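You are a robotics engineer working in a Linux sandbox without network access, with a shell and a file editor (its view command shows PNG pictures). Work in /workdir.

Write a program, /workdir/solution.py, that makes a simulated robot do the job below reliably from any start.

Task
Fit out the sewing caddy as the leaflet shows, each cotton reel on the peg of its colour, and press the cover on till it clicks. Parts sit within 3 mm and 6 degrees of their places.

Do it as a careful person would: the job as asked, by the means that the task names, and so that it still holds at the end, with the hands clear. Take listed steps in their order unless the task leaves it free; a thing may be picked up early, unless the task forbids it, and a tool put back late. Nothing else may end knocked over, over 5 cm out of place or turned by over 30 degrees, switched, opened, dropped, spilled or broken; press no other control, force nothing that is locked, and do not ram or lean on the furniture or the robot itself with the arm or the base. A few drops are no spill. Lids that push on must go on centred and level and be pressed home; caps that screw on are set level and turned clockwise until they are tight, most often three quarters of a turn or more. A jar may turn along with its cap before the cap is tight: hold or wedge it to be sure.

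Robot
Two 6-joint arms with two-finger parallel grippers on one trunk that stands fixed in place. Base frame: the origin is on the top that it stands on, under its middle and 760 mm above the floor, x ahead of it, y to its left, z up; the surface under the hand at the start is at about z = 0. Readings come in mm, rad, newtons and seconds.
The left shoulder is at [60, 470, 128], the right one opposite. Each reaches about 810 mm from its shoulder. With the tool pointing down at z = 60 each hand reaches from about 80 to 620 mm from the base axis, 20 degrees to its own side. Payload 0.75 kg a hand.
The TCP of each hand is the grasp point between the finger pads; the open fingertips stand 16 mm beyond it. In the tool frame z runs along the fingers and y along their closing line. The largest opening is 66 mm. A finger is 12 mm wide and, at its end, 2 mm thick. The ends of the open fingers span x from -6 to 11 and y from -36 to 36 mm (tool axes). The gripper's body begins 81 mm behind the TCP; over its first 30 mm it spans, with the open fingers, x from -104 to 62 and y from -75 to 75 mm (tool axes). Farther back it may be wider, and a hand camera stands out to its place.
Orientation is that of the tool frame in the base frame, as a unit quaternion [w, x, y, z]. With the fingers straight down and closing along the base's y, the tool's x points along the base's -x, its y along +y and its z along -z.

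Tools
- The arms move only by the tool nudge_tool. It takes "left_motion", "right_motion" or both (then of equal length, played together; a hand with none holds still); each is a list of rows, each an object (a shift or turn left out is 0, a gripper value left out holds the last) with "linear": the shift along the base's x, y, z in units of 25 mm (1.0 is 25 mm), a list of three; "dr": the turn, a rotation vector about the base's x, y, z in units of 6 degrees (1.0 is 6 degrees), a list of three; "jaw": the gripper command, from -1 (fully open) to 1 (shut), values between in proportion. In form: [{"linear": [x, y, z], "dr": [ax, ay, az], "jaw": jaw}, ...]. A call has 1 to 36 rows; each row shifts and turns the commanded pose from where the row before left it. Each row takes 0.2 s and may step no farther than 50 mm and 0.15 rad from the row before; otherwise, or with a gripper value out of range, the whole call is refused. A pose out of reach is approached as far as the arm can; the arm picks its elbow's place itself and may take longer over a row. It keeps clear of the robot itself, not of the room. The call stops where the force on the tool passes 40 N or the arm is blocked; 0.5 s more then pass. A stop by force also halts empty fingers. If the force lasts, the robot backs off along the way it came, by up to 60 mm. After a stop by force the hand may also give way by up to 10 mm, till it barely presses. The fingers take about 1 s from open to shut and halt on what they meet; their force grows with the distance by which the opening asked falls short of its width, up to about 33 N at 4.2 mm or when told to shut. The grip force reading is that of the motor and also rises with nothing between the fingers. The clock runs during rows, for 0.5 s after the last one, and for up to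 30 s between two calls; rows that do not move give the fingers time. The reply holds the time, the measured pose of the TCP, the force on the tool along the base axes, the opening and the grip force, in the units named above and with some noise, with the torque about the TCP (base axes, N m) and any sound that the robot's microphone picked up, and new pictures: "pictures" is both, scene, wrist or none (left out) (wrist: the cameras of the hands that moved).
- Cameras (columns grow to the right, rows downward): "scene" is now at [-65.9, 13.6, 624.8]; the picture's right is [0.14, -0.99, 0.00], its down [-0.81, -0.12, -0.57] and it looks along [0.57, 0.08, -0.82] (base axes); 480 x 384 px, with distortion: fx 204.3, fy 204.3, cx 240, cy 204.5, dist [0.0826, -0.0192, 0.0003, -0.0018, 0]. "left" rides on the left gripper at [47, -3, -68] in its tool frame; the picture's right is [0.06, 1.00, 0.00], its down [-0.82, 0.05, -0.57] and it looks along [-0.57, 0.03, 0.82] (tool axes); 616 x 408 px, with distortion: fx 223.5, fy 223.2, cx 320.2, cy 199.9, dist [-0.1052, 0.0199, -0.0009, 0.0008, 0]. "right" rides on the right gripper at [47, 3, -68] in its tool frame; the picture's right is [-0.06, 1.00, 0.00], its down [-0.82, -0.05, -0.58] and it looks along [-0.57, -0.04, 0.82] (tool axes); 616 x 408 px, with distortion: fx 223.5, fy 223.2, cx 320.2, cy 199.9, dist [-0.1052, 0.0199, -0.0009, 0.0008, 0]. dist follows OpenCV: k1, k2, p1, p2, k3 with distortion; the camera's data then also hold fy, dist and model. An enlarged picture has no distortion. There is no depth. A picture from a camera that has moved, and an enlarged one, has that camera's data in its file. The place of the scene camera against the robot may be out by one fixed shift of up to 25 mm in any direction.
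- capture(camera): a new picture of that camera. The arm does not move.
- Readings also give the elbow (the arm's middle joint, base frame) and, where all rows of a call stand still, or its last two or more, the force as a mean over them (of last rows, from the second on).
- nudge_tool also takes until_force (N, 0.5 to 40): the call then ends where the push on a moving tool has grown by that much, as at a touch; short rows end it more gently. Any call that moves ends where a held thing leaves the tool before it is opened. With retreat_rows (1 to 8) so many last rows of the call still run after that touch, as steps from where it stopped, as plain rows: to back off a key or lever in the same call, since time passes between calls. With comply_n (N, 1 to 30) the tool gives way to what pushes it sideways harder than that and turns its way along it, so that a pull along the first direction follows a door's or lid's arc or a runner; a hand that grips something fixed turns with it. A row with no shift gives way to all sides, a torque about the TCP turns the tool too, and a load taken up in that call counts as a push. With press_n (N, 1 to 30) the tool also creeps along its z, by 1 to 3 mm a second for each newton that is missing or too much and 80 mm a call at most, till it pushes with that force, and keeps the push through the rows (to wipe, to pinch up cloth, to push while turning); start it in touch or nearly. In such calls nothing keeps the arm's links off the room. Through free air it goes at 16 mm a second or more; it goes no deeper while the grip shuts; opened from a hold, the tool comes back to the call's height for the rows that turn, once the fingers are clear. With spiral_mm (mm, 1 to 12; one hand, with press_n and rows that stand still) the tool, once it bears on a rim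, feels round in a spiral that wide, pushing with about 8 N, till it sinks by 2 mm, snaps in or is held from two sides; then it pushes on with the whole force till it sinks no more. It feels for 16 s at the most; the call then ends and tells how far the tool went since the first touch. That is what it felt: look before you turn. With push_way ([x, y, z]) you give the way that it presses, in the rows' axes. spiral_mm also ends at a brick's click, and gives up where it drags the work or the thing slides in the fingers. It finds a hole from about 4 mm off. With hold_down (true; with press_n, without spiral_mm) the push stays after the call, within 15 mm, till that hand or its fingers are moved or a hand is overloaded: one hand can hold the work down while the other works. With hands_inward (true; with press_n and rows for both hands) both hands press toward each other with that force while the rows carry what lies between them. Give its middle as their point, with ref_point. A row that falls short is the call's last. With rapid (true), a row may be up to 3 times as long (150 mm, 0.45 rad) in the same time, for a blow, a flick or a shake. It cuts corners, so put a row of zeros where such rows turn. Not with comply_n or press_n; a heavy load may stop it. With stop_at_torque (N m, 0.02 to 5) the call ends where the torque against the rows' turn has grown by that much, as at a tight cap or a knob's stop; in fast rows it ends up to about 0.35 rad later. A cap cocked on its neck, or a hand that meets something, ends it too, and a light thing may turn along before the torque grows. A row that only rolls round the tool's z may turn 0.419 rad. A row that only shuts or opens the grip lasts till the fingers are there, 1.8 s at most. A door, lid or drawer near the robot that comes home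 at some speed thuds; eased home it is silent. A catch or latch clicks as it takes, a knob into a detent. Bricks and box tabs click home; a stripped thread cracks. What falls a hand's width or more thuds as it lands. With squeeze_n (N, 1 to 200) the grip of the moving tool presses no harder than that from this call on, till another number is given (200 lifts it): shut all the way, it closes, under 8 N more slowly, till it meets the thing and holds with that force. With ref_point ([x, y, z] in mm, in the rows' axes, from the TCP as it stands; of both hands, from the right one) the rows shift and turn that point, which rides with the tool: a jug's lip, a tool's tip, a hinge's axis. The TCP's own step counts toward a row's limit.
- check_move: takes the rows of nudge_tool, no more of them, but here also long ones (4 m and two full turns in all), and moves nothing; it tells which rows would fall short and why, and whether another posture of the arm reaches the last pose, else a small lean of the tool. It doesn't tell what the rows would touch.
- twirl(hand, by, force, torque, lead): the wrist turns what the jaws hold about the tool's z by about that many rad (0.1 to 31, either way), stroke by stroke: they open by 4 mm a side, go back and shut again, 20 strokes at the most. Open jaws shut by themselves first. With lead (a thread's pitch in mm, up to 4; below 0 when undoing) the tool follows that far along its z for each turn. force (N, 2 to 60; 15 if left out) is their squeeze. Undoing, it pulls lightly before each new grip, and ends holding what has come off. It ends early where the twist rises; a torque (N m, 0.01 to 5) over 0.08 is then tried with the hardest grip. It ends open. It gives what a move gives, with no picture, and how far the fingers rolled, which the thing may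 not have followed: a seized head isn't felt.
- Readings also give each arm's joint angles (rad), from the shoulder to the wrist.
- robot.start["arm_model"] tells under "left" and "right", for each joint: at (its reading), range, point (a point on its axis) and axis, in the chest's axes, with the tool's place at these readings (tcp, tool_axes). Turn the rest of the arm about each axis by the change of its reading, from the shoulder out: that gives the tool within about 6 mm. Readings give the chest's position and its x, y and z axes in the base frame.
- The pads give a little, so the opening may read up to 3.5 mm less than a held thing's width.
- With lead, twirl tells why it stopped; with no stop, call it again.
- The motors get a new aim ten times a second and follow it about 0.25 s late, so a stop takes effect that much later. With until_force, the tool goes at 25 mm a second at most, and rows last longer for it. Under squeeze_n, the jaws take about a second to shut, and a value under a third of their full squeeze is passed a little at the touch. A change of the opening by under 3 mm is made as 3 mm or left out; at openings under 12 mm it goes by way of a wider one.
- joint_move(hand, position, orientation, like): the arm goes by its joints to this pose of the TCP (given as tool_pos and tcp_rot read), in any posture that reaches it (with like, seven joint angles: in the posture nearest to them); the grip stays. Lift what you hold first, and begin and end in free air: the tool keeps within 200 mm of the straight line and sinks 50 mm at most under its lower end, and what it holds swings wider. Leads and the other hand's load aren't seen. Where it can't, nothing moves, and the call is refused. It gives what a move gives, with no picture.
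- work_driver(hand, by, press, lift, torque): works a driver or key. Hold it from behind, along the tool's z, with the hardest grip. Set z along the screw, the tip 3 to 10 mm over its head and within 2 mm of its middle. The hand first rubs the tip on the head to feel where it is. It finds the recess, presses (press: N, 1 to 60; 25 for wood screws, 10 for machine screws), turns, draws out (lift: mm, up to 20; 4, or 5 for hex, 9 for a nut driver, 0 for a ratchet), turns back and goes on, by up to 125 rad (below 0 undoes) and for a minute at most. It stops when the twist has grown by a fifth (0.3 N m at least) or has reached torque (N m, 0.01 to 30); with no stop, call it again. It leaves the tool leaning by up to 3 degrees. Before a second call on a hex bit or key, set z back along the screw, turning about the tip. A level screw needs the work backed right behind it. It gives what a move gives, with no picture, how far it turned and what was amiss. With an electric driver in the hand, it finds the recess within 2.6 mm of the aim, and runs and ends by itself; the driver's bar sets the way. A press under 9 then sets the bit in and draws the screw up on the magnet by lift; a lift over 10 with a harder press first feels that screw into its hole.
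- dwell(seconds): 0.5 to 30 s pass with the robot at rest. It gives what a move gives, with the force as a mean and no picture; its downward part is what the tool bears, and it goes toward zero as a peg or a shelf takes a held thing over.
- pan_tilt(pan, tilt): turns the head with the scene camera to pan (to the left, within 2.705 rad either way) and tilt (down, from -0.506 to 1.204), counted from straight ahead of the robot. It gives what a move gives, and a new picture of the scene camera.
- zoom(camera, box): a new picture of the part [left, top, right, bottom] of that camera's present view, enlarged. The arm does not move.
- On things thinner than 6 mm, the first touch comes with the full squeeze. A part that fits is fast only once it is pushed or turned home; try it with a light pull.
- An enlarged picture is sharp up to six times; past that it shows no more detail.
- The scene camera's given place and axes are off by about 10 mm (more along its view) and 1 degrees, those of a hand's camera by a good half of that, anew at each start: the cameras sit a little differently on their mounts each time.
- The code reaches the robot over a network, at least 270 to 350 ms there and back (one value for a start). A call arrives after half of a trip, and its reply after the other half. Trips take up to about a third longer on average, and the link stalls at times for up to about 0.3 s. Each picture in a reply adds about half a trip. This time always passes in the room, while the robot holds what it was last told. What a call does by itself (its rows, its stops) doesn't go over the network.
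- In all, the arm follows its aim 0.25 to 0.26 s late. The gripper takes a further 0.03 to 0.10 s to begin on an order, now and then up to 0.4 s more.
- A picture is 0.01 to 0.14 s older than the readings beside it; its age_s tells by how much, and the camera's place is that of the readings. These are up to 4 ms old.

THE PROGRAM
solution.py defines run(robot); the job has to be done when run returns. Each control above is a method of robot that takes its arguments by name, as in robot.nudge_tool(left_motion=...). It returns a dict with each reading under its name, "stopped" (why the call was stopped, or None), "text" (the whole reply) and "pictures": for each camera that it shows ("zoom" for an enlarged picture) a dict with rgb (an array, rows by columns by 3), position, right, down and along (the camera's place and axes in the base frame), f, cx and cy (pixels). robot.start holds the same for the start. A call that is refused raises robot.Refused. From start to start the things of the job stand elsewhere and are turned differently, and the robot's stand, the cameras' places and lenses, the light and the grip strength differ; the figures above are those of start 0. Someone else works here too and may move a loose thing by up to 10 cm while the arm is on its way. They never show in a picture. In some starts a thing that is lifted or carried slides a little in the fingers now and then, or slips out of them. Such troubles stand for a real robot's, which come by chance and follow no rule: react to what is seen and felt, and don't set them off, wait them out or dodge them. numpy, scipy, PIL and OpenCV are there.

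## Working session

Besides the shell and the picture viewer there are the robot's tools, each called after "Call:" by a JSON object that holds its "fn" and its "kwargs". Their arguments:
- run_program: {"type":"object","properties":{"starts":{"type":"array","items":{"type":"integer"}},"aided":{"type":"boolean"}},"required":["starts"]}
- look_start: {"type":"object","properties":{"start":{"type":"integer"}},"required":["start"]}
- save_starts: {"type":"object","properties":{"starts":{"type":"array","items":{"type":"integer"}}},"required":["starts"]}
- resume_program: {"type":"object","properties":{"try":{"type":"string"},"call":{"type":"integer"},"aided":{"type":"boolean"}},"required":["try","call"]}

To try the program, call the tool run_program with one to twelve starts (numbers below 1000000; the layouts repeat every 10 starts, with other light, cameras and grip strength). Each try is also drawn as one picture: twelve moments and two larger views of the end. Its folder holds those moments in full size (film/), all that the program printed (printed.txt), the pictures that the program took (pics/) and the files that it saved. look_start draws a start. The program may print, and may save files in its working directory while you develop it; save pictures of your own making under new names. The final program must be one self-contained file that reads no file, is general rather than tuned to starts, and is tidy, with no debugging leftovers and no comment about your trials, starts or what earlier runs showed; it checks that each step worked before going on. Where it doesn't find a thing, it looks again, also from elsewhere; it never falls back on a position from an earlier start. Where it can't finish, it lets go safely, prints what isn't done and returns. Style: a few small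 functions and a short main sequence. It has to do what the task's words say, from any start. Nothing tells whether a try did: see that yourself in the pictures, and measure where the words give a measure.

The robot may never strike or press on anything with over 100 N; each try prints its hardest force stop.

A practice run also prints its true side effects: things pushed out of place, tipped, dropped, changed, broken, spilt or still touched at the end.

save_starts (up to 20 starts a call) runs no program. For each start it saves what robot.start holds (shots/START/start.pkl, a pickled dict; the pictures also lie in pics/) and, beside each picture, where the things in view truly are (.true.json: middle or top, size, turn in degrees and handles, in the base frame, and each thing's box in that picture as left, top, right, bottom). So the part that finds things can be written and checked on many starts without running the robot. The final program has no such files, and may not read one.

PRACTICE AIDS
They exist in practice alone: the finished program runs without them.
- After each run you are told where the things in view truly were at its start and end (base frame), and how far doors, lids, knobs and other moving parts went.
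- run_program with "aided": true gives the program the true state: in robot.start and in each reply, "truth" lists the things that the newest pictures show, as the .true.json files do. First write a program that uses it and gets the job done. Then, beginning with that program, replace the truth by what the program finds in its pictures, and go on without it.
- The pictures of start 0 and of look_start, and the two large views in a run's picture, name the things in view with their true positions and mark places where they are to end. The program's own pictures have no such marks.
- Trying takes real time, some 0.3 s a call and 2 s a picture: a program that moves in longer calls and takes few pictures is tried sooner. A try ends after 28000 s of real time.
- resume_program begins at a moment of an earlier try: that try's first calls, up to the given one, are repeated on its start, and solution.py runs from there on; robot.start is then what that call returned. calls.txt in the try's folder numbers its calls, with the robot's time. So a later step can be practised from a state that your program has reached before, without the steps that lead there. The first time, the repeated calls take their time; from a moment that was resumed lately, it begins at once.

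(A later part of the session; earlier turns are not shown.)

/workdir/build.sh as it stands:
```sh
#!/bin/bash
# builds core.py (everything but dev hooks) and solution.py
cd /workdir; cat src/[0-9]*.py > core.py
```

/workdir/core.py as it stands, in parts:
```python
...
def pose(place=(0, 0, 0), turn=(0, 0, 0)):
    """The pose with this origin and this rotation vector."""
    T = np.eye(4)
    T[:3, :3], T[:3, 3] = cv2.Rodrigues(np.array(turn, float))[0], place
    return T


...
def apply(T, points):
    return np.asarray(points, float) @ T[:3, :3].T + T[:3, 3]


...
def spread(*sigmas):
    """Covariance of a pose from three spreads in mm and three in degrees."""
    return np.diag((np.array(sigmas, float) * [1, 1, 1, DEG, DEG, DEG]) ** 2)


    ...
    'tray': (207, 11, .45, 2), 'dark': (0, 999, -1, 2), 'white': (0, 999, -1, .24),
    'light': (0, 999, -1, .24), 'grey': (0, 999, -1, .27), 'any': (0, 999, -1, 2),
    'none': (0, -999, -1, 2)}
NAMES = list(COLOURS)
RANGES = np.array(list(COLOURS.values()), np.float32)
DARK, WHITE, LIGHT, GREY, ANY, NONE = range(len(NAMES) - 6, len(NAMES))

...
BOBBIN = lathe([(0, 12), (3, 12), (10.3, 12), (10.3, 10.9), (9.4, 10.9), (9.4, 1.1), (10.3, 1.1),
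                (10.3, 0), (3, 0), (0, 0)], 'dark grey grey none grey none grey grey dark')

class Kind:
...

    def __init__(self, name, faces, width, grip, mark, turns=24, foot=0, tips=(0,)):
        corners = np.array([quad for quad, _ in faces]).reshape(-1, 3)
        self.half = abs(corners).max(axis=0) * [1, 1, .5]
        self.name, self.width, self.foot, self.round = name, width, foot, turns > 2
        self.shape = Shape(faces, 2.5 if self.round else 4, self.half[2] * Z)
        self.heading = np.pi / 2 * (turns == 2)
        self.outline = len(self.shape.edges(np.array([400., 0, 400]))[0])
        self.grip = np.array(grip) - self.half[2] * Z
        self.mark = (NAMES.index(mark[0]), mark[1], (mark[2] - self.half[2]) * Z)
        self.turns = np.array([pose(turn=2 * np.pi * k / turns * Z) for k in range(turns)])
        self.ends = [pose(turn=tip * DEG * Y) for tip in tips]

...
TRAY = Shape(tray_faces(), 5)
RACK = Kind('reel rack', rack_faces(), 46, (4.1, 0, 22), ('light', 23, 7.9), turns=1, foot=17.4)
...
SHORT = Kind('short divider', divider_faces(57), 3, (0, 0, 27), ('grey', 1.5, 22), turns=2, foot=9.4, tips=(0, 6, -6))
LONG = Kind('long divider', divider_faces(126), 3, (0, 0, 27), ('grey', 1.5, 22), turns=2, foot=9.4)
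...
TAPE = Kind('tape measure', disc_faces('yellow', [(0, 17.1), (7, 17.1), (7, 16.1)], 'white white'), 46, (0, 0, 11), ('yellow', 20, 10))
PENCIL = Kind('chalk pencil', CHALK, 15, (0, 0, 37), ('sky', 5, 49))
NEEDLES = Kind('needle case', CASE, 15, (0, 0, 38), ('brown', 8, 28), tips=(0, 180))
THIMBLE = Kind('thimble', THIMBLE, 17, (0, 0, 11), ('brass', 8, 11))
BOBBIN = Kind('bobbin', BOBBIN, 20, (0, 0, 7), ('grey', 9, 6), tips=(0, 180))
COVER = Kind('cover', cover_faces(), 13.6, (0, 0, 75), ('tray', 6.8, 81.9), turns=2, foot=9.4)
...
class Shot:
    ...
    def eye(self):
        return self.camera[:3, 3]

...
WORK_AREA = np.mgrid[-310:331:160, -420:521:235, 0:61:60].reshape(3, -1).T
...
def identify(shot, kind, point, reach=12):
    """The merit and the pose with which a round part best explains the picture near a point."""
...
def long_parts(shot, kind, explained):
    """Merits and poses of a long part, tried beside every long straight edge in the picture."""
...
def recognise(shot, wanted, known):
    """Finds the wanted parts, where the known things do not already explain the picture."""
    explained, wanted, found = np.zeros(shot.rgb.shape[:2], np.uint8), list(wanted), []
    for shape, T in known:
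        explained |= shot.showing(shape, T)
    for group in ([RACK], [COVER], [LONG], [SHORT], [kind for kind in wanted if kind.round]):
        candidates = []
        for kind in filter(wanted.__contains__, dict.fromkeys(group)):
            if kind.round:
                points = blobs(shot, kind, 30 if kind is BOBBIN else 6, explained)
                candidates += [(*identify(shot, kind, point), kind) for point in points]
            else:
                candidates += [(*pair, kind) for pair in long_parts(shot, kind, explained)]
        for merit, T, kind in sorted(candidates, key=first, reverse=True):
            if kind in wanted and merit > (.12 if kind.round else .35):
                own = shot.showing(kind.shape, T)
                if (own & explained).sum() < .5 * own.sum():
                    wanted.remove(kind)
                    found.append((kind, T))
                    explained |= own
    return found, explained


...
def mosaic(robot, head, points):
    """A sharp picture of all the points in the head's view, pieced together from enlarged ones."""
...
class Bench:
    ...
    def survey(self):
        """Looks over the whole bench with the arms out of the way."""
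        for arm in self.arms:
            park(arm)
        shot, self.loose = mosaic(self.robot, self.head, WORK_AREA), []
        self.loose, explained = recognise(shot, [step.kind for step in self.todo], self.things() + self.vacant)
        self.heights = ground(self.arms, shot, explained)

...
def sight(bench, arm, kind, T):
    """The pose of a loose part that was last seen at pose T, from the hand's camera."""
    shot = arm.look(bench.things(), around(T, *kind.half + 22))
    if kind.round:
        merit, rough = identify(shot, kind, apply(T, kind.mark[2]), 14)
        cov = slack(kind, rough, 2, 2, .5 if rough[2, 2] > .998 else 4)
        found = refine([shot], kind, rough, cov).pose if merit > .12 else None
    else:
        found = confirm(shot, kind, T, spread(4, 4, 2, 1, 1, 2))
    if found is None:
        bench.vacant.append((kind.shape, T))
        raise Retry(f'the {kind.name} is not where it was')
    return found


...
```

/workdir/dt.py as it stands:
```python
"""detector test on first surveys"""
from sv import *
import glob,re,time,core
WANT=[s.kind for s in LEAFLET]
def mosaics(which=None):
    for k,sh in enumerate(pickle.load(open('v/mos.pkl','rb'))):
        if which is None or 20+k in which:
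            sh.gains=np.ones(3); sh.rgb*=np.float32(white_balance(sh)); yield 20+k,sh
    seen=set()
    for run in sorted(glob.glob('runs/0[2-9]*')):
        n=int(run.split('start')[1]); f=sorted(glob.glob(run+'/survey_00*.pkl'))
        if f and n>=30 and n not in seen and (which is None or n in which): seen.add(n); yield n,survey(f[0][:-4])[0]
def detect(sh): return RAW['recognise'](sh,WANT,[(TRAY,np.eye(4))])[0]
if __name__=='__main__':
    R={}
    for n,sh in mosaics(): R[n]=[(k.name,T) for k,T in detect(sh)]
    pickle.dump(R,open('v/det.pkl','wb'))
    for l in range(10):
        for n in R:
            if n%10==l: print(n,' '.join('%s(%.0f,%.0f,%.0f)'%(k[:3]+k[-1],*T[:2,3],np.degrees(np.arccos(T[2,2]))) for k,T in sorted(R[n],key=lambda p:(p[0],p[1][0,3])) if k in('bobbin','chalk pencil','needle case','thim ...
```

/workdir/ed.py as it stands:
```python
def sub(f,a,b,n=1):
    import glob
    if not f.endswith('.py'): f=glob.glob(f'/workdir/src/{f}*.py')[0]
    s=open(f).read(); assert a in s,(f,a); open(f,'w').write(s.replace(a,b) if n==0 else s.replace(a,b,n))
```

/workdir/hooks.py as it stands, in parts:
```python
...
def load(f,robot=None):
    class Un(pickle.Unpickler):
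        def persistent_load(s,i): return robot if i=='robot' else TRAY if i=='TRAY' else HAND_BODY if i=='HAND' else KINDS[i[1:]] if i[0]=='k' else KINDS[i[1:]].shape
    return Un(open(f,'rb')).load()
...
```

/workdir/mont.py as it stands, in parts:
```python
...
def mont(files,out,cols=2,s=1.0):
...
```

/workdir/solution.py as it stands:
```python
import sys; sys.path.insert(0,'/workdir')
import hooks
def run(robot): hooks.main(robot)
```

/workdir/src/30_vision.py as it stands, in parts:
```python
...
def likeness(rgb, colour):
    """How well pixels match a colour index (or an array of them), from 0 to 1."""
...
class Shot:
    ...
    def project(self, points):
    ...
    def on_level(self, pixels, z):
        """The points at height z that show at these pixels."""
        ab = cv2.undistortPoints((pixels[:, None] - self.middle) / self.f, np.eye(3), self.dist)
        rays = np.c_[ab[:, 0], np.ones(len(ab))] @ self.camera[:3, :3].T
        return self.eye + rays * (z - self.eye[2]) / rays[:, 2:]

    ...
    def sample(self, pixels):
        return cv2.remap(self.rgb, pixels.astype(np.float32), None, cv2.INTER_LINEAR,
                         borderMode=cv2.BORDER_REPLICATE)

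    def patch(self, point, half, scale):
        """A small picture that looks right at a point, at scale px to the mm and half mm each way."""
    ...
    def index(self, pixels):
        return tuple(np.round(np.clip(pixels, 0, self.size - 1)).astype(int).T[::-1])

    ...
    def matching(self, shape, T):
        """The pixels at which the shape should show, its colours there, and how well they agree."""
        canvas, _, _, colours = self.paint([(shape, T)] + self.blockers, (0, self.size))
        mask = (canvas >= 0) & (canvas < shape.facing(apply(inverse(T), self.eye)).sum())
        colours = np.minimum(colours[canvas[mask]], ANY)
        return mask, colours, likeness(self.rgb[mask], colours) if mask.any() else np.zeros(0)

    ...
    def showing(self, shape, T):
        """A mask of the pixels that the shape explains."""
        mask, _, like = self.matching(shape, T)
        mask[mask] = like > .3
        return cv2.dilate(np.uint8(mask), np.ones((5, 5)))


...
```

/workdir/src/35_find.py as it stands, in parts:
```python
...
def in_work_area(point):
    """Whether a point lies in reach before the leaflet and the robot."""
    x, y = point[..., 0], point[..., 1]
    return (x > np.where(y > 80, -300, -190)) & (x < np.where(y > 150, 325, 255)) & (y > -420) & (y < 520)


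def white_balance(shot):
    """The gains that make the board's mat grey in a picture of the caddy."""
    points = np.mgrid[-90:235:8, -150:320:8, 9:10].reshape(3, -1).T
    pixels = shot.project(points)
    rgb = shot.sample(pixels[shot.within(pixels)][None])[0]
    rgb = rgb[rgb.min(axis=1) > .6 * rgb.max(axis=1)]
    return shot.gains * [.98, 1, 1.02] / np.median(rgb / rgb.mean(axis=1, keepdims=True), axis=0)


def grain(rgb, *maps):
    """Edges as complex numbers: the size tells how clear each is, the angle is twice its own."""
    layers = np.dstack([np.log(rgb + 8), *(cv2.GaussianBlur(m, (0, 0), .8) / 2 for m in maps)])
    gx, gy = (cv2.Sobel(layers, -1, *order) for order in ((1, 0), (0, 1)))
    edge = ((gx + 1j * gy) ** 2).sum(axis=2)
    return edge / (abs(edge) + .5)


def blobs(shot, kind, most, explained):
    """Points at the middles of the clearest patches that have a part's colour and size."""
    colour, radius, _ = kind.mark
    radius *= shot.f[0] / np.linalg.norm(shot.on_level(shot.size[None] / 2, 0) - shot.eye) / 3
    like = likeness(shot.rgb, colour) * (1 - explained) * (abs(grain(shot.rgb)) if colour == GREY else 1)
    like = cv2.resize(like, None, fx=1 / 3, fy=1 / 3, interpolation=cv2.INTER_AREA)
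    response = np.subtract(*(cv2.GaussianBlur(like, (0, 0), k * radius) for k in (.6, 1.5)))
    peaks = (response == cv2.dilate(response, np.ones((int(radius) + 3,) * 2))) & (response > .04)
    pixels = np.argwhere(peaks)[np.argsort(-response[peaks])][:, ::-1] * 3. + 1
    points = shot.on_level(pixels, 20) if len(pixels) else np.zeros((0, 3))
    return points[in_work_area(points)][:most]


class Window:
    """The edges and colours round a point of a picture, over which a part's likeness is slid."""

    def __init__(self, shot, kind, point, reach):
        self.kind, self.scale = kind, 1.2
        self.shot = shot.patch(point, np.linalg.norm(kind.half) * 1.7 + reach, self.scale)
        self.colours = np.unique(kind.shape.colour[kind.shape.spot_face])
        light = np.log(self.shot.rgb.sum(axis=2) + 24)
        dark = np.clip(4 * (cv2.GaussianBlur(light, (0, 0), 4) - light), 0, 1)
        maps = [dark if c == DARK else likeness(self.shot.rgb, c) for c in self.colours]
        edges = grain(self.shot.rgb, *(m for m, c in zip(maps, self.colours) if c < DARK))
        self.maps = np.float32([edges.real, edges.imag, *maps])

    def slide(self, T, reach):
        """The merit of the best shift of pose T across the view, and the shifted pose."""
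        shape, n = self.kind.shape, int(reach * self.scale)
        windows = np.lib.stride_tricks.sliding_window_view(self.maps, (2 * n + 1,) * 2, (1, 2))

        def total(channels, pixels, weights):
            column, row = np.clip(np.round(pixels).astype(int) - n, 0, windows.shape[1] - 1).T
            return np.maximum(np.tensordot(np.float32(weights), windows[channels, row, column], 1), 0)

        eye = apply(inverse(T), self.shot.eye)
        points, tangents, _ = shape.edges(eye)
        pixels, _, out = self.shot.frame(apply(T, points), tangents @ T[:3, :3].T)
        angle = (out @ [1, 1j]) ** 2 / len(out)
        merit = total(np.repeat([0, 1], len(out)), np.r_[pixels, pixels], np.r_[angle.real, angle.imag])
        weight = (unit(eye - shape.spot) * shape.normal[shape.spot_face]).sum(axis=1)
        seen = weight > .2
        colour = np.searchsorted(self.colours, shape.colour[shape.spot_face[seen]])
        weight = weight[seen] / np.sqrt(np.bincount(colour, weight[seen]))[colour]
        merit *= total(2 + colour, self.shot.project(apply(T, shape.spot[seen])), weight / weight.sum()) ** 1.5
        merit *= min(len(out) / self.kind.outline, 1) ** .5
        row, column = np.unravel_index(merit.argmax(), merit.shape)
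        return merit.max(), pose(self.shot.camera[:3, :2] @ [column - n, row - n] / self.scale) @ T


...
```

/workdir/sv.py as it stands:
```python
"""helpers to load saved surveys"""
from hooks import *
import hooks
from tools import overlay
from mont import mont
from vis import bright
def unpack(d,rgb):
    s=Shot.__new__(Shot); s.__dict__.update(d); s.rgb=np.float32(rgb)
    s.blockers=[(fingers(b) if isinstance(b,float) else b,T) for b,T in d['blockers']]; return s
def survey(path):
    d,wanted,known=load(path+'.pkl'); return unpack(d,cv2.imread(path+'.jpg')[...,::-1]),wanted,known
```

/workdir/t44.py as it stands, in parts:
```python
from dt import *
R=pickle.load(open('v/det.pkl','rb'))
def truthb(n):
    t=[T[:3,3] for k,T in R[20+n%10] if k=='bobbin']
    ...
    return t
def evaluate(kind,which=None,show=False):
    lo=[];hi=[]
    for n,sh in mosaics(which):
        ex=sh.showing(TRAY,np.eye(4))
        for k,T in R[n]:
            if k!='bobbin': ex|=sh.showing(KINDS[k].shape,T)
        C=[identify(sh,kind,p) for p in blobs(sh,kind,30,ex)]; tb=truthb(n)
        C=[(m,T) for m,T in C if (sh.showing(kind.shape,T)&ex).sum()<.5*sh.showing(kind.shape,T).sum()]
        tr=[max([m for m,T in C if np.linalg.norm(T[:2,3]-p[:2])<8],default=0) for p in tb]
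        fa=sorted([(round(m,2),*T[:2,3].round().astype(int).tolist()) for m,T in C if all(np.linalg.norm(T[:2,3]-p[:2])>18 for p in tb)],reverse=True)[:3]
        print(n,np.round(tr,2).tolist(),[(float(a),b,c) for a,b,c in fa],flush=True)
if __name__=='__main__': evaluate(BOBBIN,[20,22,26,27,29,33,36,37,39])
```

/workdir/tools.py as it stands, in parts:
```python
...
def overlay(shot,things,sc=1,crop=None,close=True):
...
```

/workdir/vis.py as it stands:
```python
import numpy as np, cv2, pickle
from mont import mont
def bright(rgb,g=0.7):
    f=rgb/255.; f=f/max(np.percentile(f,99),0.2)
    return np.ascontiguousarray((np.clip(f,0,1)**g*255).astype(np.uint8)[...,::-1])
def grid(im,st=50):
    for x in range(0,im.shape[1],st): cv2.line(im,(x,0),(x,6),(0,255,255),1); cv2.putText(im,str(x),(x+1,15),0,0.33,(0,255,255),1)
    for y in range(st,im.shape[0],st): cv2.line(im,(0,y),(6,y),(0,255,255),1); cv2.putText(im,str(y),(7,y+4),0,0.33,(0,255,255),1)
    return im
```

View /workdir/v/a.png

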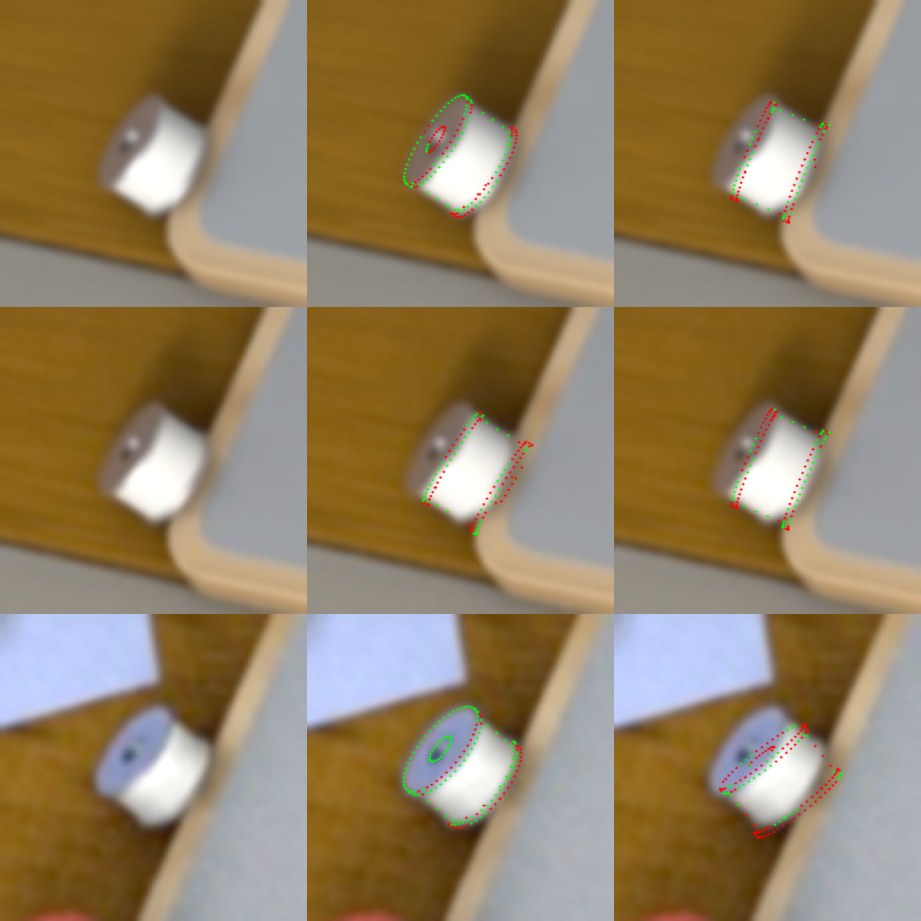

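```bash
cd /workdir; export OMP_NUM_THREADS=1 OPENBLAS_NUM_THREADS=1; cp -r src src_026; cat > e.py <<'EOF'
from ed import sub
sub('10',"'grey': (0, 999, -1, .27), 'any'","'grey': (0, 999, -1, .27), 'steel': (0, 999, -1, .42), 'any'")
sub('10',"DARK, WHITE, LIGHT, GREY, ANY, NONE = range(len(NAMES) - 6, len(NAMES))","DARK, WHITE, LIGHT, GREY, STEEL, ANY, NONE = range(len(NAMES) - 7, len(NAMES))")
sub('20',"'dark grey grey none grey none grey grey dark'","'dark steel steel none grey none steel steel dark'")
sub('35','''    """The gains that make the board's mat grey in a picture of the caddy."""''','''    """The gains that make the board's mat a middle grey in a picture of the caddy."""''')
sub('35',"return shot.gains * [.98, 1, 1.02] / np.median(rgb / rgb.mean(axis=1, keepdims=True), axis=0)","tint = np.median(rgb / rgb.mean(axis=1, keepdims=True), axis=0)\n    return shot.gains * [127, 130, 133] / tint / np.median(rgb)")
s=open('src/35_find.py').read()
a=s.index('def blobs'); b=s.index('class Window')
s=s[:a]+'''def blobs(shot, kind, most, explained):
    """Points at the middles of the clearest patches that have a part's colour and size."""
    def blurred(layer, width):
        layer = cv2.resize(np.float32(layer * (1 - explained)), None, fx=1 / 3, fy=1 / 3, interpolation=cv2.INTER_AREA)
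        return cv2.GaussianBlur(layer, (0, 0), width * radius)

    colour, radius, _ = kind.mark
    radius *= shot.f[0] / np.linalg.norm(shot.on_level(shot.size[None] / 2, 0) - shot.eye) / 3
    like = showy(shot.rgb, colour)
    response = blurred(like, .6) - blurred(like, 1.5)
    if colour == GREY:   # grey is common, so edges that run all ways count instead
        edges = grain(shot.rgb)
        response = blurred(abs(edges), .75) - np.hypot(blurred(edges.real, .75), blurred(edges.imag, .75))
        response *= np.minimum(3 * blurred(like, .55), 1)
    peaks = (response == cv2.dilate(response, np.ones((int(radius) + 3,) * 2))) & (response > .04)
    pixels = np.argwhere(peaks)[np.argsort(-response[peaks])][:, ::-1] * 3. + 1
    points = shot.on_level(pixels, 20) if len(pixels) else np.zeros((0, 3))
    return points[in_work_area(points)][:most]


'''+s[b:]
s=s.replace('''def blobs(''','''def showy(rgb, colour):
    """How well each pixel shows a colour; white has to be brighter than the mat."""
    if colour == DARK:
        light = np.log(rgb.sum(axis=2) + 24)
        return np.clip(4 * (cv2.GaussianBlur(light, (0, 0), 4) - light), 0, 1)
    return likeness(rgb, colour) * (np.minimum(rgb.max(axis=2) / 150, 1) ** 2 if colour in (WHITE, GREY) else 1)


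def blobs(''',1)
s=s.replace('''        light = np.log(self.shot.rgb.sum(axis=2) + 24)
        dark = np.clip(4 * (cv2.GaussianBlur(light, (0, 0), 4) - light), 0, 1)
        maps = [dark if c == DARK else likeness(self.shot.rgb, c) for c in self.colours]
''','''        maps = [showy(self.shot.rgb, c) for c in self.colours]
''')
s=s.replace('''        angle = (out @ [1, 1j]) ** 2 / len(out)
        merit = total(np.repeat([0, 1], len(out)), np.r_[pixels, pixels], np.r_[angle.real, angle.imag])
''','''        angle, merit = (out @ [1, 1j]) ** 2, 1
        lengthwise = (angle * angle.sum().conj()).real > 0
        for some in (lengthwise, ~lengthwise):
            merit *= total(np.repeat([0, 1], some.sum()), np.tile(pixels[some], (2, 1)),
                           np.r_[angle.real[some], angle.imag[some]] / some.sum()) ** .5
''')
open('src/35_find.py','w').write(s)
sub('dt.py',"yield n,survey(f[0][:-4])[0]","sh=survey(f[0][:-4])[0]; sh.rgb*=np.float32(white_balance(sh)/sh.gains); yield n,sh")
sub('t44.py',"print(n,np.round(tr,2).tolist(),[(float(a),b,c) for a,b,c in fa],flush=True)","print(n,'%.2f '*3%tuple(tr),'|',*['%.2f(%d,%d)'%f for f in fa],flush=True)")
sub('t44.py',"        C=[(m,T) for m,T in C if (sh.showing(kind.shape,T)&ex).sum()<.5*sh.showing(kind.shape,T).sum()]\n","        C=[(m,T) for m,T in C if m>.1 and (sh.showing(kind.shape,T)&ex).sum()<.5*sh.showing(kind.shape,T).sum()]\n")
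sub('t44.py',"        ex=sh.showing(TRAY,np.eye(4))\n","        ex=sh.showing(TRAY,np.eye(4))\n        if n==33: ex|=sh.showing(PENCIL.shape,pose((189,265,38)))\n")
EOF
python3 e.py; ./build.sh; python3 t44.py
```

```text
20 0.78 0.53 0.52  | 0.17(321,239) 0.15(303,277) 0.14(328,471)
22 0.78 0.61 0.57  | 0.18(319,240) 0.15(298,266) 0.15(306,454)
26 0.70 0.68 0.66  | 0.19(306,240) 0.16(305,276) 0.14(327,470)
27 0.64 0.58 0.35  | 0.18(321,233) 0.18(302,261) 0.16(326,470)
29 0.67 0.43 0.51  | 0.19(267,150) 0.17(319,240) 0.16(197,294)
33 0.67 0.71 0.53  | 0.22(21,353) 0.19(301,277) 0.19(322,469)
36 0.71 0.59 0.58  | 0.20(318,239) 0.15(200,302) 0.14(128,412)
37 0.73 0.69 0.35  | 0.19(301,260) 0.18(310,460) 0.17(320,234)
39 0.70 0.67 0.49  | 0.20(267,149) 0.19(303,277) 0.18(318,239)
```

```bash
cd /workdir; export OMP_NUM_THREADS=1 OPENBLAS_NUM_THREADS=1; cat > dm.py <<'EOF'
"""dm.py [starts] : detector margins"""
from dt import *
from collections import defaultdict
R=pickle.load(open('v/det.pkl','rb'))
def truth(n):
    t=[(k,T) for k,T in R[20+n%10] if not(n%10==7 and k=='bobbin' and abs(T[0,3])>10)]
    return t+[('bobbin',pose((-81,332,11),(-.7,0,0)))]*(n%10==7)
C=[]
f0,g0=core.identify,core.long_parts
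def f(sh,kind,*a):
    r=f0(sh,kind,*a); C.append((kind.name,*r)); return r
def g(sh,kind,*a):
    for r in g0(sh,kind,*a): C.append((kind.name,*r)); yield r
core.identify,core.long_parts=f,g
tr,fa=defaultdict(list),defaultdict(list)
for n,sh in mosaics([int(a) for a in sys.argv[1:]] or None):
    C.clear(); F=detect(sh); t=truth(n); msg=[]
    for k,T in t:
        near=[(np.linalg.norm(P[:2,3]-T[:2,3]),P) for q,P in F if q.name==k]; d,P=min(near,key=first,default=(99,T))
        ang=np.degrees(np.arccos(min(abs(P[:3,2]@T[:3,2]),1)))
        if d>4 or ang>8: msg.append('%s d%.0f a%.0f'%(k,d,ang))
        tr[k.split()[-1] if 'reel' in k[-4:] else k].append((max([m for q,m,P in C if q==k and np.linalg.norm(P[:2,3]-T[:2,3])<6],default=0),n))
    for q,m,P in C:
        if all(np.linalg.norm(P[:2,3]-T[:2,3])>(25 if KINDS[q].round else 10) for k,T in t if KINDS[q].round or k==q): fa[q.split()[-1] if 'reel' in q[-4:] else q].append((m,n,*P[:2,3]))
    if msg: print(n,msg,flush=True)
for k in tr: print(k,'true',*['%.2f(%d)'%v for v in sorted(tr[k])[:3]],'false',*['%.2f(%d:%d,%d)'%v for v in sorted(fa[k])[::-1][:3]])
EOF
time python3 dm.py
```

```text
20 ['bobbin d195 a1', 'bobbin d231 a1']
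27 ['bobbin d8 a3']
28 ['bobbin d205 a2', 'bobbin d214 a2']
29 ['bobbin d99 a37']
30 ['bobbin d197 a0', 'bobbin d232 a0']
31 ['bobbin d55 a0']
33 ['chalk pencil d99 a0']
34 ['needle wheel d5 a2']
36 ['bobbin d127 a87']
37 ['bobbin d60 a0']
38 ['bobbin d209 a0', 'bobbin d218 a0']
reel rack true 0.88(33) 0.89(23) 0.90(34) false 0.21(25:211,-6) 0.20(36:212,-7) 0.20(32:213,-8)
cover true 0.60(33) 0.64(37) 0.64(22) false 0.10(24:225,-17) 0.10(39:226,-19) 0.10(34:225,-17)
long divider true 0.80(28) 0.82(29) 0.82(31) false 0.62(22:109,11) 0.61(29:111,-5) 0.61(29:111,0)
short divider true 0.62(27) 0.63(28) 0.63(28) false 0.77(39:199,0) 0.74(27:199,69) 0.71(37:199,69)
tape measure true 0.71(29) 0.74(39) 0.82(38) false
bobbin true 0.00(20) 0.00(20) 0.00(27) false 0.23(33:184,316) 0.23(33:153,246) 0.22(33:21,352)
chalk pencil true 0.00(33) 0.42(38) 0.44(28) false 0.13(37:145,112) 0.08(22:-31,207) 0.07(25:-193,476)
needle wheel true 0.71(29) 0.71(39) 0.71(36) false
thimble true 0.50(25) 0.54(32) 0.58(33) false
reel true 0.15(25) 0.26(33) 0.29(33) false 0.00(39:252,307) 0.00(39:248,466) 0.00(39:236,-5)
needle case true 0.34(32) 0.42(34) 0.45(33) false 0.30(33:233,209) 0.24(23:236,209) 0.19(24:255,178)
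pin cushion true 0.22(38) 0.26(32) 0.28(24) false
real	5m12.158s
user	5m3.012s
sys	0m10.116s
```

```bash
cd /workdir; export OMP_NUM_THREADS=1 OPENBLAS_NUM_THREADS=1; cat > t47.py <<'EOF'
from dt import *
R=pickle.load(open('v/det.pkl','rb')); ims=[]
for n,sh in mosaics([25,33,38,32]):
    for k,T in R[n]:
        kind=KINDS[k]
        if kind.round and k!='bobbin':
            m,P=identify(sh,kind,apply(T,kind.mark[2]))
            if m<.36 and not(n==33 and 'chalk' in k):
                pa=sh.patch(T[:3,3],38,1.6); f=fit([pa],kind.shape,P,spread(*[.01]*6),reaches=(2,2))
                mask,cols,like=pa.matching(kind.shape,P)
                print(n,k,'%.2f share %.2f'%(m,f.share),P[:3,3],P[:3,2],{NAMES[c]:round(float(showy(pa.rgb,c)[mask][cols==c].mean()),2) for c in np.unique(cols)}); ims.append(overlay(pa,[(kind.shape,P)],2,close=False))
mont(ims,'v/a.png',5,1)
EOF
python3 t47.py
```

```text
25 pin cushion 0.36 share 0.47 [ 20.9 235.4  24.6] [ 0. -0.  1.] {'pink': 0.72, 'wood': 0.79}
25 yellow reel 0.14 share 0.36 [265. 197.  20.] [-0. -0.  1.] {'yellow': 0.53, 'white': 0.07, 'any': 1.0}
32 orange reel 0.34 share 0.34 [230.9 201.8  28.9] [-0. -0.  1.] {'orange': 0.87, 'white': 0.08, 'any': 1.0}
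32 yellow reel 0.29 share 0.37 [ 64.  177.8  28.7] [-0. -0.  1.] {'yellow': 0.69, 'white': 0.24, 'any': 1.0}
32 needle case 0.34 share 0.41 [238.6 337.6  28.1] [ 0. -0.  1.] {'gold': 0.78, 'brown': 0.79}
32 pin cushion 0.26 share 0.32 [ 64.5 237.5  25.2] [ 0. -0.  1.] {'pink': 0.65, 'wood': 0.76}
33 pin cushion 0.30 share 0.33 [ 64.  237.3  24.7] [-0.  0.  1.] {'pink': 0.64, 'wood': 0.77}
33 yellow reel 0.30 share 0.30 [ 63.8 177.2  28.7] [-0.  0.  1.] {'yellow': 0.67, 'white': 0.3, 'any': 1.0}
33 orange reel 0.26 share 0.33 [275.1 218.4  12.2] [-1.  -0.1  0. ] {'orange': 0.79, 'white': 0.05, 'any': 1.0}
38 pin cushion 0.21 share 0.27 [ 64.2 250.2  31.5] [0.3 0.  1. ] {'pink': 0.75, 'wood': 0.64}
```

View /workdir/v/a.png

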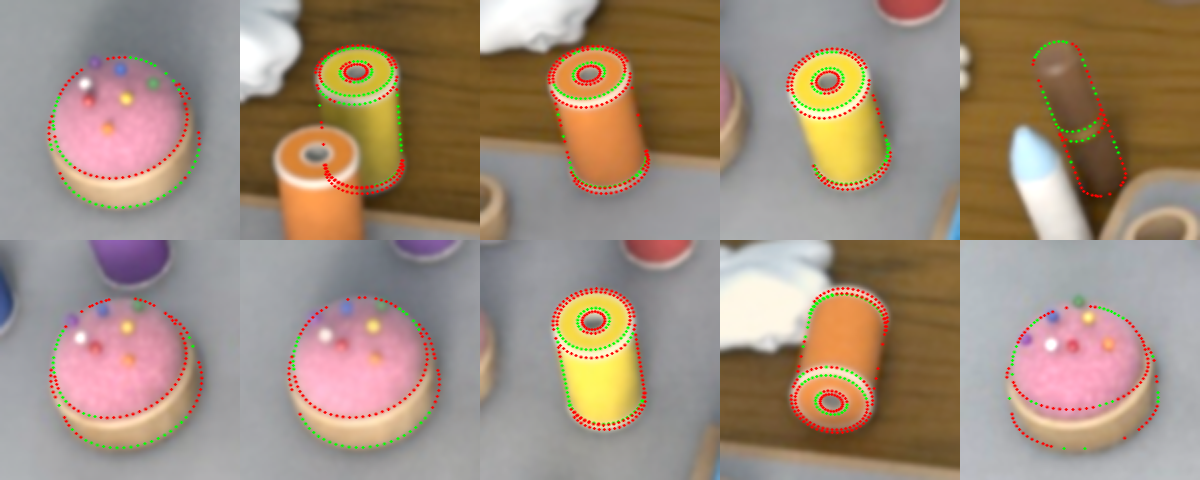

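```bash
cd /workdir; export OMP_NUM_THREADS=1 OPENBLAS_NUM_THREADS=1; cat > t48.py <<'EOF'
from dt import *
R=pickle.load(open('v/det.pkl','rb')); ims=[]
for p in sorted(glob.glob('runs/026_start33/survey_0[02]*.pkl'))+['runs/026_start38/survey_0063.pkl']:
    sh,w,known=survey(p[:-4]); ex=np.zeros(sh.rgb.shape[:2],np.uint8)
    for s,T in known: ex|=sh.showing(s,T)
    for k in (RACK,LONG):
        if k in w: m,T=max(long_parts(sh,k,ex),key=first); ex|=sh.showing(k.shape,T)
    C=sorted(long_parts(sh,SHORT,ex),key=first,reverse=True)
    print(p,*['%.2f(%.0f,%.0f)'%(m,*T[:2,3]) for m,T in C])
    ims.append(overlay(sh.patch(np.array([228.,0,27]),150,1.3),[(SHORT.shape,T) for m,T in C[:2]],1.6,(0,120,390,290),close=False))
mont(ims,'v/a.png',2,1)
EOF
python3 t48.py
```

```text
runs/026_start33/survey_0058.pkl 0.80(227,75) 0.75(227,-74) 0.47(210,-41) 0.42(237,-77) 0.40(248,75) 0.38(210,38) 0.38(237,77) 0.30(207,-71) 0.25(220,73) 0.25(219,-72)
runs/026_start33/survey_0227.pkl 0.81(227,75) 0.74(227,-74) 0.74(227,-74) 0.46(210,-40) 0.43(248,74) 0.42(237,77) 0.41(210,35) 0.41(220,-73) 0.38(237,-77) 0.22(219,72)Traceback (most recent call last):
  File "/workdir/t48.py", line 4, in <module>
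    sh,w,known=survey(p[:-4]); ex=np.zeros(sh.rgb.shape[:2],np.uint8)
               ~~~~~~^^^^^^^^
  File "/workdir/sv.py", line 11, in survey
    d,wanted,known=load(path+'.pkl'); return unpack(d,cv2.imread(path+'.jpg')[...,::-1]),wanted,known
                   ~~~~^^^^^^^^^^^^^
  File "/workdir/hooks.py", line 37, in load
    return Un(open(f,'rb')).load()
              ~~~~^^^^^^^^
FileNotFoundError: [Errno 2] No such file or directory: 'runs/026_start38/survey_0063.pkl'
```

View /workdir/v/a.png

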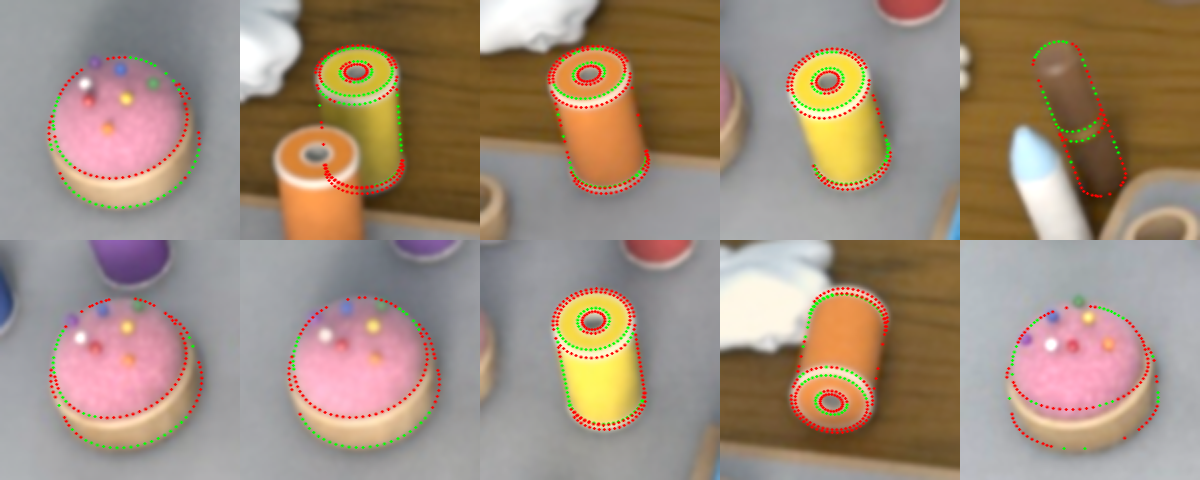

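```bash
cd /workdir; export OMP_NUM_THREADS=1 OPENBLAS_NUM_THREADS=1; cat > e.py <<'EOF'
from ed import sub
sub('35','''    for group in ([RACK], [COVER], [LONG], [SHORT], [kind for kind in wanted if kind.round]):''','''    coloured = [kind for kind in wanted if kind.round and kind is not BOBBIN]
    for group in ([RACK], [COVER], [LONG], [SHORT], coloured, [BOBBIN]):''')
sub('35',"merit > (.12 if kind.round else .35)","merit > kind.least")
sub('35',"30 if kind is BOBBIN else 6","24 if kind is BOBBIN else 6")
sub('20',"turns=24, foot=0, tips=(0,)):","turns=24, foot=0, tips=(0,), least=.08):")
sub('20',"        self.heading = np.pi / 2 * (turns == 2)\n","        self.heading, self.least = np.pi / 2 * (turns == 2), least if self.round else .4\n")
sub('20',"('brown', 8, 28), tips=(0, 180))","('brown', 8, 28), tips=(0, 180), least=.15)")
sub('20',"('grey', 9, 6), tips=(0, 180))","('grey', 9, 6), tips=(0, 180), least=.24)")
sub('20',"('sky', 5, 49))","('sky', 5, 49), least=.14)")
sub('60',"if merit > .12 else None","if merit > kind.least else None")
s=open('sv.py').read()
s+='''
def raw_survey(path):
    """rebuilds a head mosaic from its tiles"""
    import json,glob,core
    from PIL import Image
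    run=os.path.dirname(path); n=int(path[-4:]); d,wanted,known=load(path+'.pkl')
    calls=[l.split() for l in open(run+'/calls.txt')]; calls=[(int(c[0]),c[3]) for c in calls if c and c[0].isdigit()]
    ns=[k for k,c in calls if c in('zoom','capture','pan_tilt')]
    files=sorted((f for f in glob.glob(run+'/pics/*.png') if not os.path.basename(f).startswith('000_')),key=lambda f:int(os.path.basename(f).split('_')[0]))
    F=dict(zip(ns[::-1],files[::-1])); st=sorted(glob.glob(run+'/state_*'),key=lambda f:int(f[:-4].split('_')[-1]))
    head=load(min(st,key=lambda f:abs(int(f[:-4].split('_')[-1])-n)))[0].head
    def pic(k):
        j=json.load(open(F[k][:-4]+'.json')); j['rgb']=np.array(Image.open(F[k]).convert('RGB')); return j
    class Fake:
        k=0
        def zoom(s,**a): s.k+=1; return {'pictures':{'zoom':pic(min(n,s.first+s.k))}}
    r=Fake(); r.first=n; core.mosaic(r,head,WORK_AREA); r.first=n-r.k; r.k=0
    head.camera=d['camera']; head.gains=np.ones(3); head.gains=white_balance(core.mosaic(r,head,WORK_AREA)); r.k=0
    return core.mosaic(r,head,WORK_AREA),wanted,known
'''
open('sv.py','w').write(s)
sub('dt.py',"sh=survey(f[0][:-4])[0]; sh.rgb*=np.float32(white_balance(sh)/sh.gains); yield n,sh","yield n,raw_survey(f[0][:-4])[0]")
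EOF
python3 e.py; ./build.sh; cat runs/026_start33/pics/057_zoom.json | head -c 400; echo;  time python3 dm.py
```

```text
{"position": [-70.7, 18.3, 620.9], "right": [0.2004, -0.9797, 0.0], "down": [-0.8253, -0.1688, -0.5389], "along": [0.5279, 0.108, -0.8424], "f": 1137.8, "cx": 17.9, "cy": -50.7, "age_s": 0.023}
27 ['bobbin d8 a3']
30 ['needle wheel d6 a2']
33 ['short divider d18 a0', 'chalk pencil d99 a0']
34 ['needle wheel d5 a3', 'needle case d11 a3']
reel rack true 0.88(33) 0.89(23) 0.92(27) false 0.25(32:146,39) 0.21(25:211,-6) 0.21(36:212,-7)
cover true 0.64(22) 0.64(37) 0.69(23) false 0.10(39:226,-24) 0.10(24:225,-17) 0.09(34:225,43)
long divider true 0.80(28) 0.82(29) 0.82(38) false 0.62(22:109,11) 0.61(29:111,-5) 0.61(29:111,0)
short divider true 0.00(33) 0.62(38) 0.62(27) false 0.74(27:199,69) 0.70(37:199,69) 0.69(39:199,69)
tape measure true 0.71(29) 0.76(39) 0.80(33) false
bobbin true 0.00(27) 0.34(28) 0.35(37) false 0.22(33:274,140) 0.22(24:318,239) 0.21(38:283,469)
chalk pencil true 0.00(33) 0.44(28) 0.45(38) false 0.08(22:-31,207) 0.07(25:-193,476) 0.07(21:-139,481)
needle wheel true 0.00(30) 0.71(29) 0.72(39) false
thimble true 0.50(25) 0.53(38) 0.60(32) false
reel true 0.15(25) 0.31(33) 0.31(33) false 0.00(39:266,455) 0.00(39:236,-5) 0.00(39:-27,313)
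needle case true 0.51(22) 0.54(24) 0.56(34) false 0.28(33:233,208) 0.24(23:236,209) 0.19(24:255,178)
pin cushion true 0.28(24) 0.30(29) 0.30(38) false
real	5m19.125s
user	5m16.036s
sys	0m12.199s
```

```bash
cd /workdir; export OMP_NUM_THREADS=1 OPENBLAS_NUM_THREADS=1; cat > t48.py <<'EOF'
from dt import *
np.set_printoptions(precision=2)
sh,w,known=raw_survey('runs/026_start33/survey_0058'); print(sh.gains)
for q in ((189,265,58),(189,265,30),(226,75,25),(226,-75,25),(100,200,9),(0,250,9)):
    c=sh.sample(sh.project(np.array([q],float))[None]); print(q,c[0,0],cv2.cvtColor(c,cv2.COLOR_RGB2HSV)[0,0])
ex=np.zeros(sh.rgb.shape[:2],np.uint8)
for s,T in known: ex|=sh.showing(s,T)
for k in (RACK,LONG):
    m,T=max(long_parts(sh,k,ex),key=first); ex|=sh.showing(k.shape,T)
C=sorted(long_parts(sh,SHORT,ex),key=first,reverse=True)
print(*['%.2f(%.0f,%.0f)'%(m,*T[:2,3]) for m,T in C])
mont([overlay(sh.patch(np.array([228.,0,27]),150,1.3),[(SHORT.shape,T) for m,T in C[:2]],2,(0,120,390,290),close=False),overlay(sh.patch(np.array([189.,265,38]),40,1.6),[],2.6)],'v/a.png',2,1)
EOF
python3 t48.py
```

```text
[1.16 0.96 0.87]
(189, 265, 58) [219.11 289.8  284.22] [175.26   0.24 289.8 ]
(189, 265, 30) [275.37 286.28 283.96] [167.23   0.04 286.28]
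(226, 75, 25) [169.82 167.42 161.72] [ 42.2    0.05 169.82]
(226, -75, 25) [172.12 168.28 164.82] [ 28.44   0.04 172.12]
(100, 200, 9) [182.44 172.99 143.41] [ 45.48   0.21 182.44]
(0, 250, 9) [141.03 146.44 150.49] [205.7    0.06 150.49]
0.73(227,-74) 0.58(210,-38) 0.44(210,38) 0.42(248,75) 0.41(216,75) 0.40(220,-72) 0.39(225,-75) 0.39(206,-70) 0.34(238,77) 0.31(240,-77)
```

View /workdir/v/a.png

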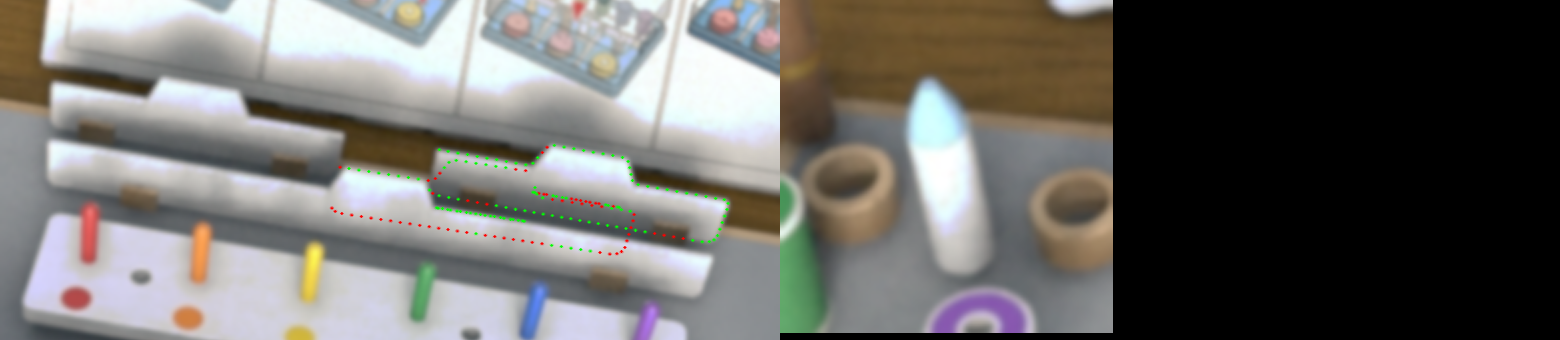

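```bash
cd /workdir; export OMP_NUM_THREADS=1 OPENBLAS_NUM_THREADS=1; cat > e.py <<'EOF'
from ed import sub
sub('10',"'sky': (207, 12, .2, .55)","'sky': (195, 25, .17, .55)")
sub('35',"len(tried) < 10","len(tried) < 30")
EOF
python3 e.py; ./build.sh; python3 t48.py | tail -1; cat >> t48.py <<'EOF'
grey = cv2.normalize(np.log(sh.rgb[..., 0] + 8), None, 0, 255, cv2.NORM_MINMAX, cv2.CV_8U)
ends = cv2.createLineSegmentDetector().detect(grey)[0].reshape(-1, 2, 2).astype(float)
e=sh.on_level(ends.reshape(-1,2),31.4).reshape(-1,2,3)
for (a,b),p in zip(e,ends):
    m=(a+b)/2
    if 215<m[0]<240 and 10<m[1]<140: print(a[:2].round(),b[:2].round(),ex[sh.index(p.mean(0)[None])])
EOF
python3 t48.py | tail -n +9
```

```text
0.73(227,-74) 0.58(210,-38) 0.44(210,38) 0.43(248,-72) 0.42(248,75) 0.41(216,75) 0.40(220,-72) 0.40(210,115) 0.39(225,-75) 0.39(206,-70) 0.38(-126,462) 0.34(238,77) 0.31(240,-77) 0.29(113,15) 0.28(236,-235) 0.28(131,222) 0.26(81,168) 0.25(-261,503) 0.24(285,467) 0.21(137,164) 0.21(-176,388) 0.20(-283,379) 0.20(181,271) 0.18(341,491) 0.18(58,161) 0.17(-289,380) 0.15(-2,-137) 0.10(-177,478) 0.10(-0,137) 0.08(188,254)
[241.  92.] [227.  96.] [0]
[230.  56.] [241.  62.] [0]
[229.  28.] [229.  45.] [0]
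[229.  96.] [230. 108.] [0]
[231.  44.] [229.  56.] [0]
[230. 108.] [229. 131.] [0]
[230.  20.] [229.  28.] [0]
[227. 132.] [212. 129.] [0]
[238. 137.] [239.  95.] [0]
[233.  18.] [227.  20.] [0]
[216.  18.] [228.  18.] [0]
[221.  29.] [215.  20.] [0]
[219.  47.] [218.  34.] [0]
```

```bash
cd /workdir; export OMP_NUM_THREADS=1 OPENBLAS_NUM_THREADS=1; cat > e.py <<'EOF'
from ed import sub
sub('35',"len(tried) < 30","len(tried) < 16")
sub('35',"np.linalg.norm(b - a) > 25 and","np.linalg.norm(b - a) > max(kind.half[1] / 6, 14) and")
EOF
python3 e.py; ./build.sh; time python3 dm.py 33 27 38 25
```

```text
27 ['bobbin d8 a3']
reel rack true 0.88(33) 0.92(27) 0.93(25) false 0.21(25:211,-6) 0.20(38:212,-6) 0.19(33:211,-6)
cover true 0.72(33) 0.74(27) 0.77(25) false 0.08(33:224,-26) 0.08(27:226,24) 0.08(25:224,-11)
long divider true 0.82(38) 0.85(25) 0.87(27) false 0.52(33:183,-3) 0.47(33:248,-3) 0.44(33:248,-29)
short divider true 0.62(38) 0.62(27) 0.64(27) false 0.74(27:199,69) 0.58(33:210,-38) 0.54(25:210,-39)
tape measure true 0.80(33) 0.85(38) 0.89(27) false
chalk pencil true 0.45(38) 0.82(33) 0.83(25) false 0.09(25:302,477) 0.09(25:302,476) 0.04(25:-229,465)
bobbin true 0.00(27) 0.40(38) 0.40(38) false 0.22(33:274,140) 0.21(38:283,469) 0.19(33:195,293)
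needle wheel true 0.74(25) 0.84(38) 0.84(27) false
reel true 0.15(25) 0.31(33) 0.31(33) false 0.00(38:271,457) 0.00(38:-52,441) 0.00(27:261,48)
needle case true 0.59(33) 0.59(25) 0.65(38) false 0.28(33:233,208) 0.09(25:186,233) 0.00(38:305,342)
thimble true 0.50(25) 0.53(38) 0.66(33) false
pin cushion true 0.30(38) 0.34(33) 0.36(25) false
real	1m18.993s
user	1m18.648s
sys	0m2.555s
```

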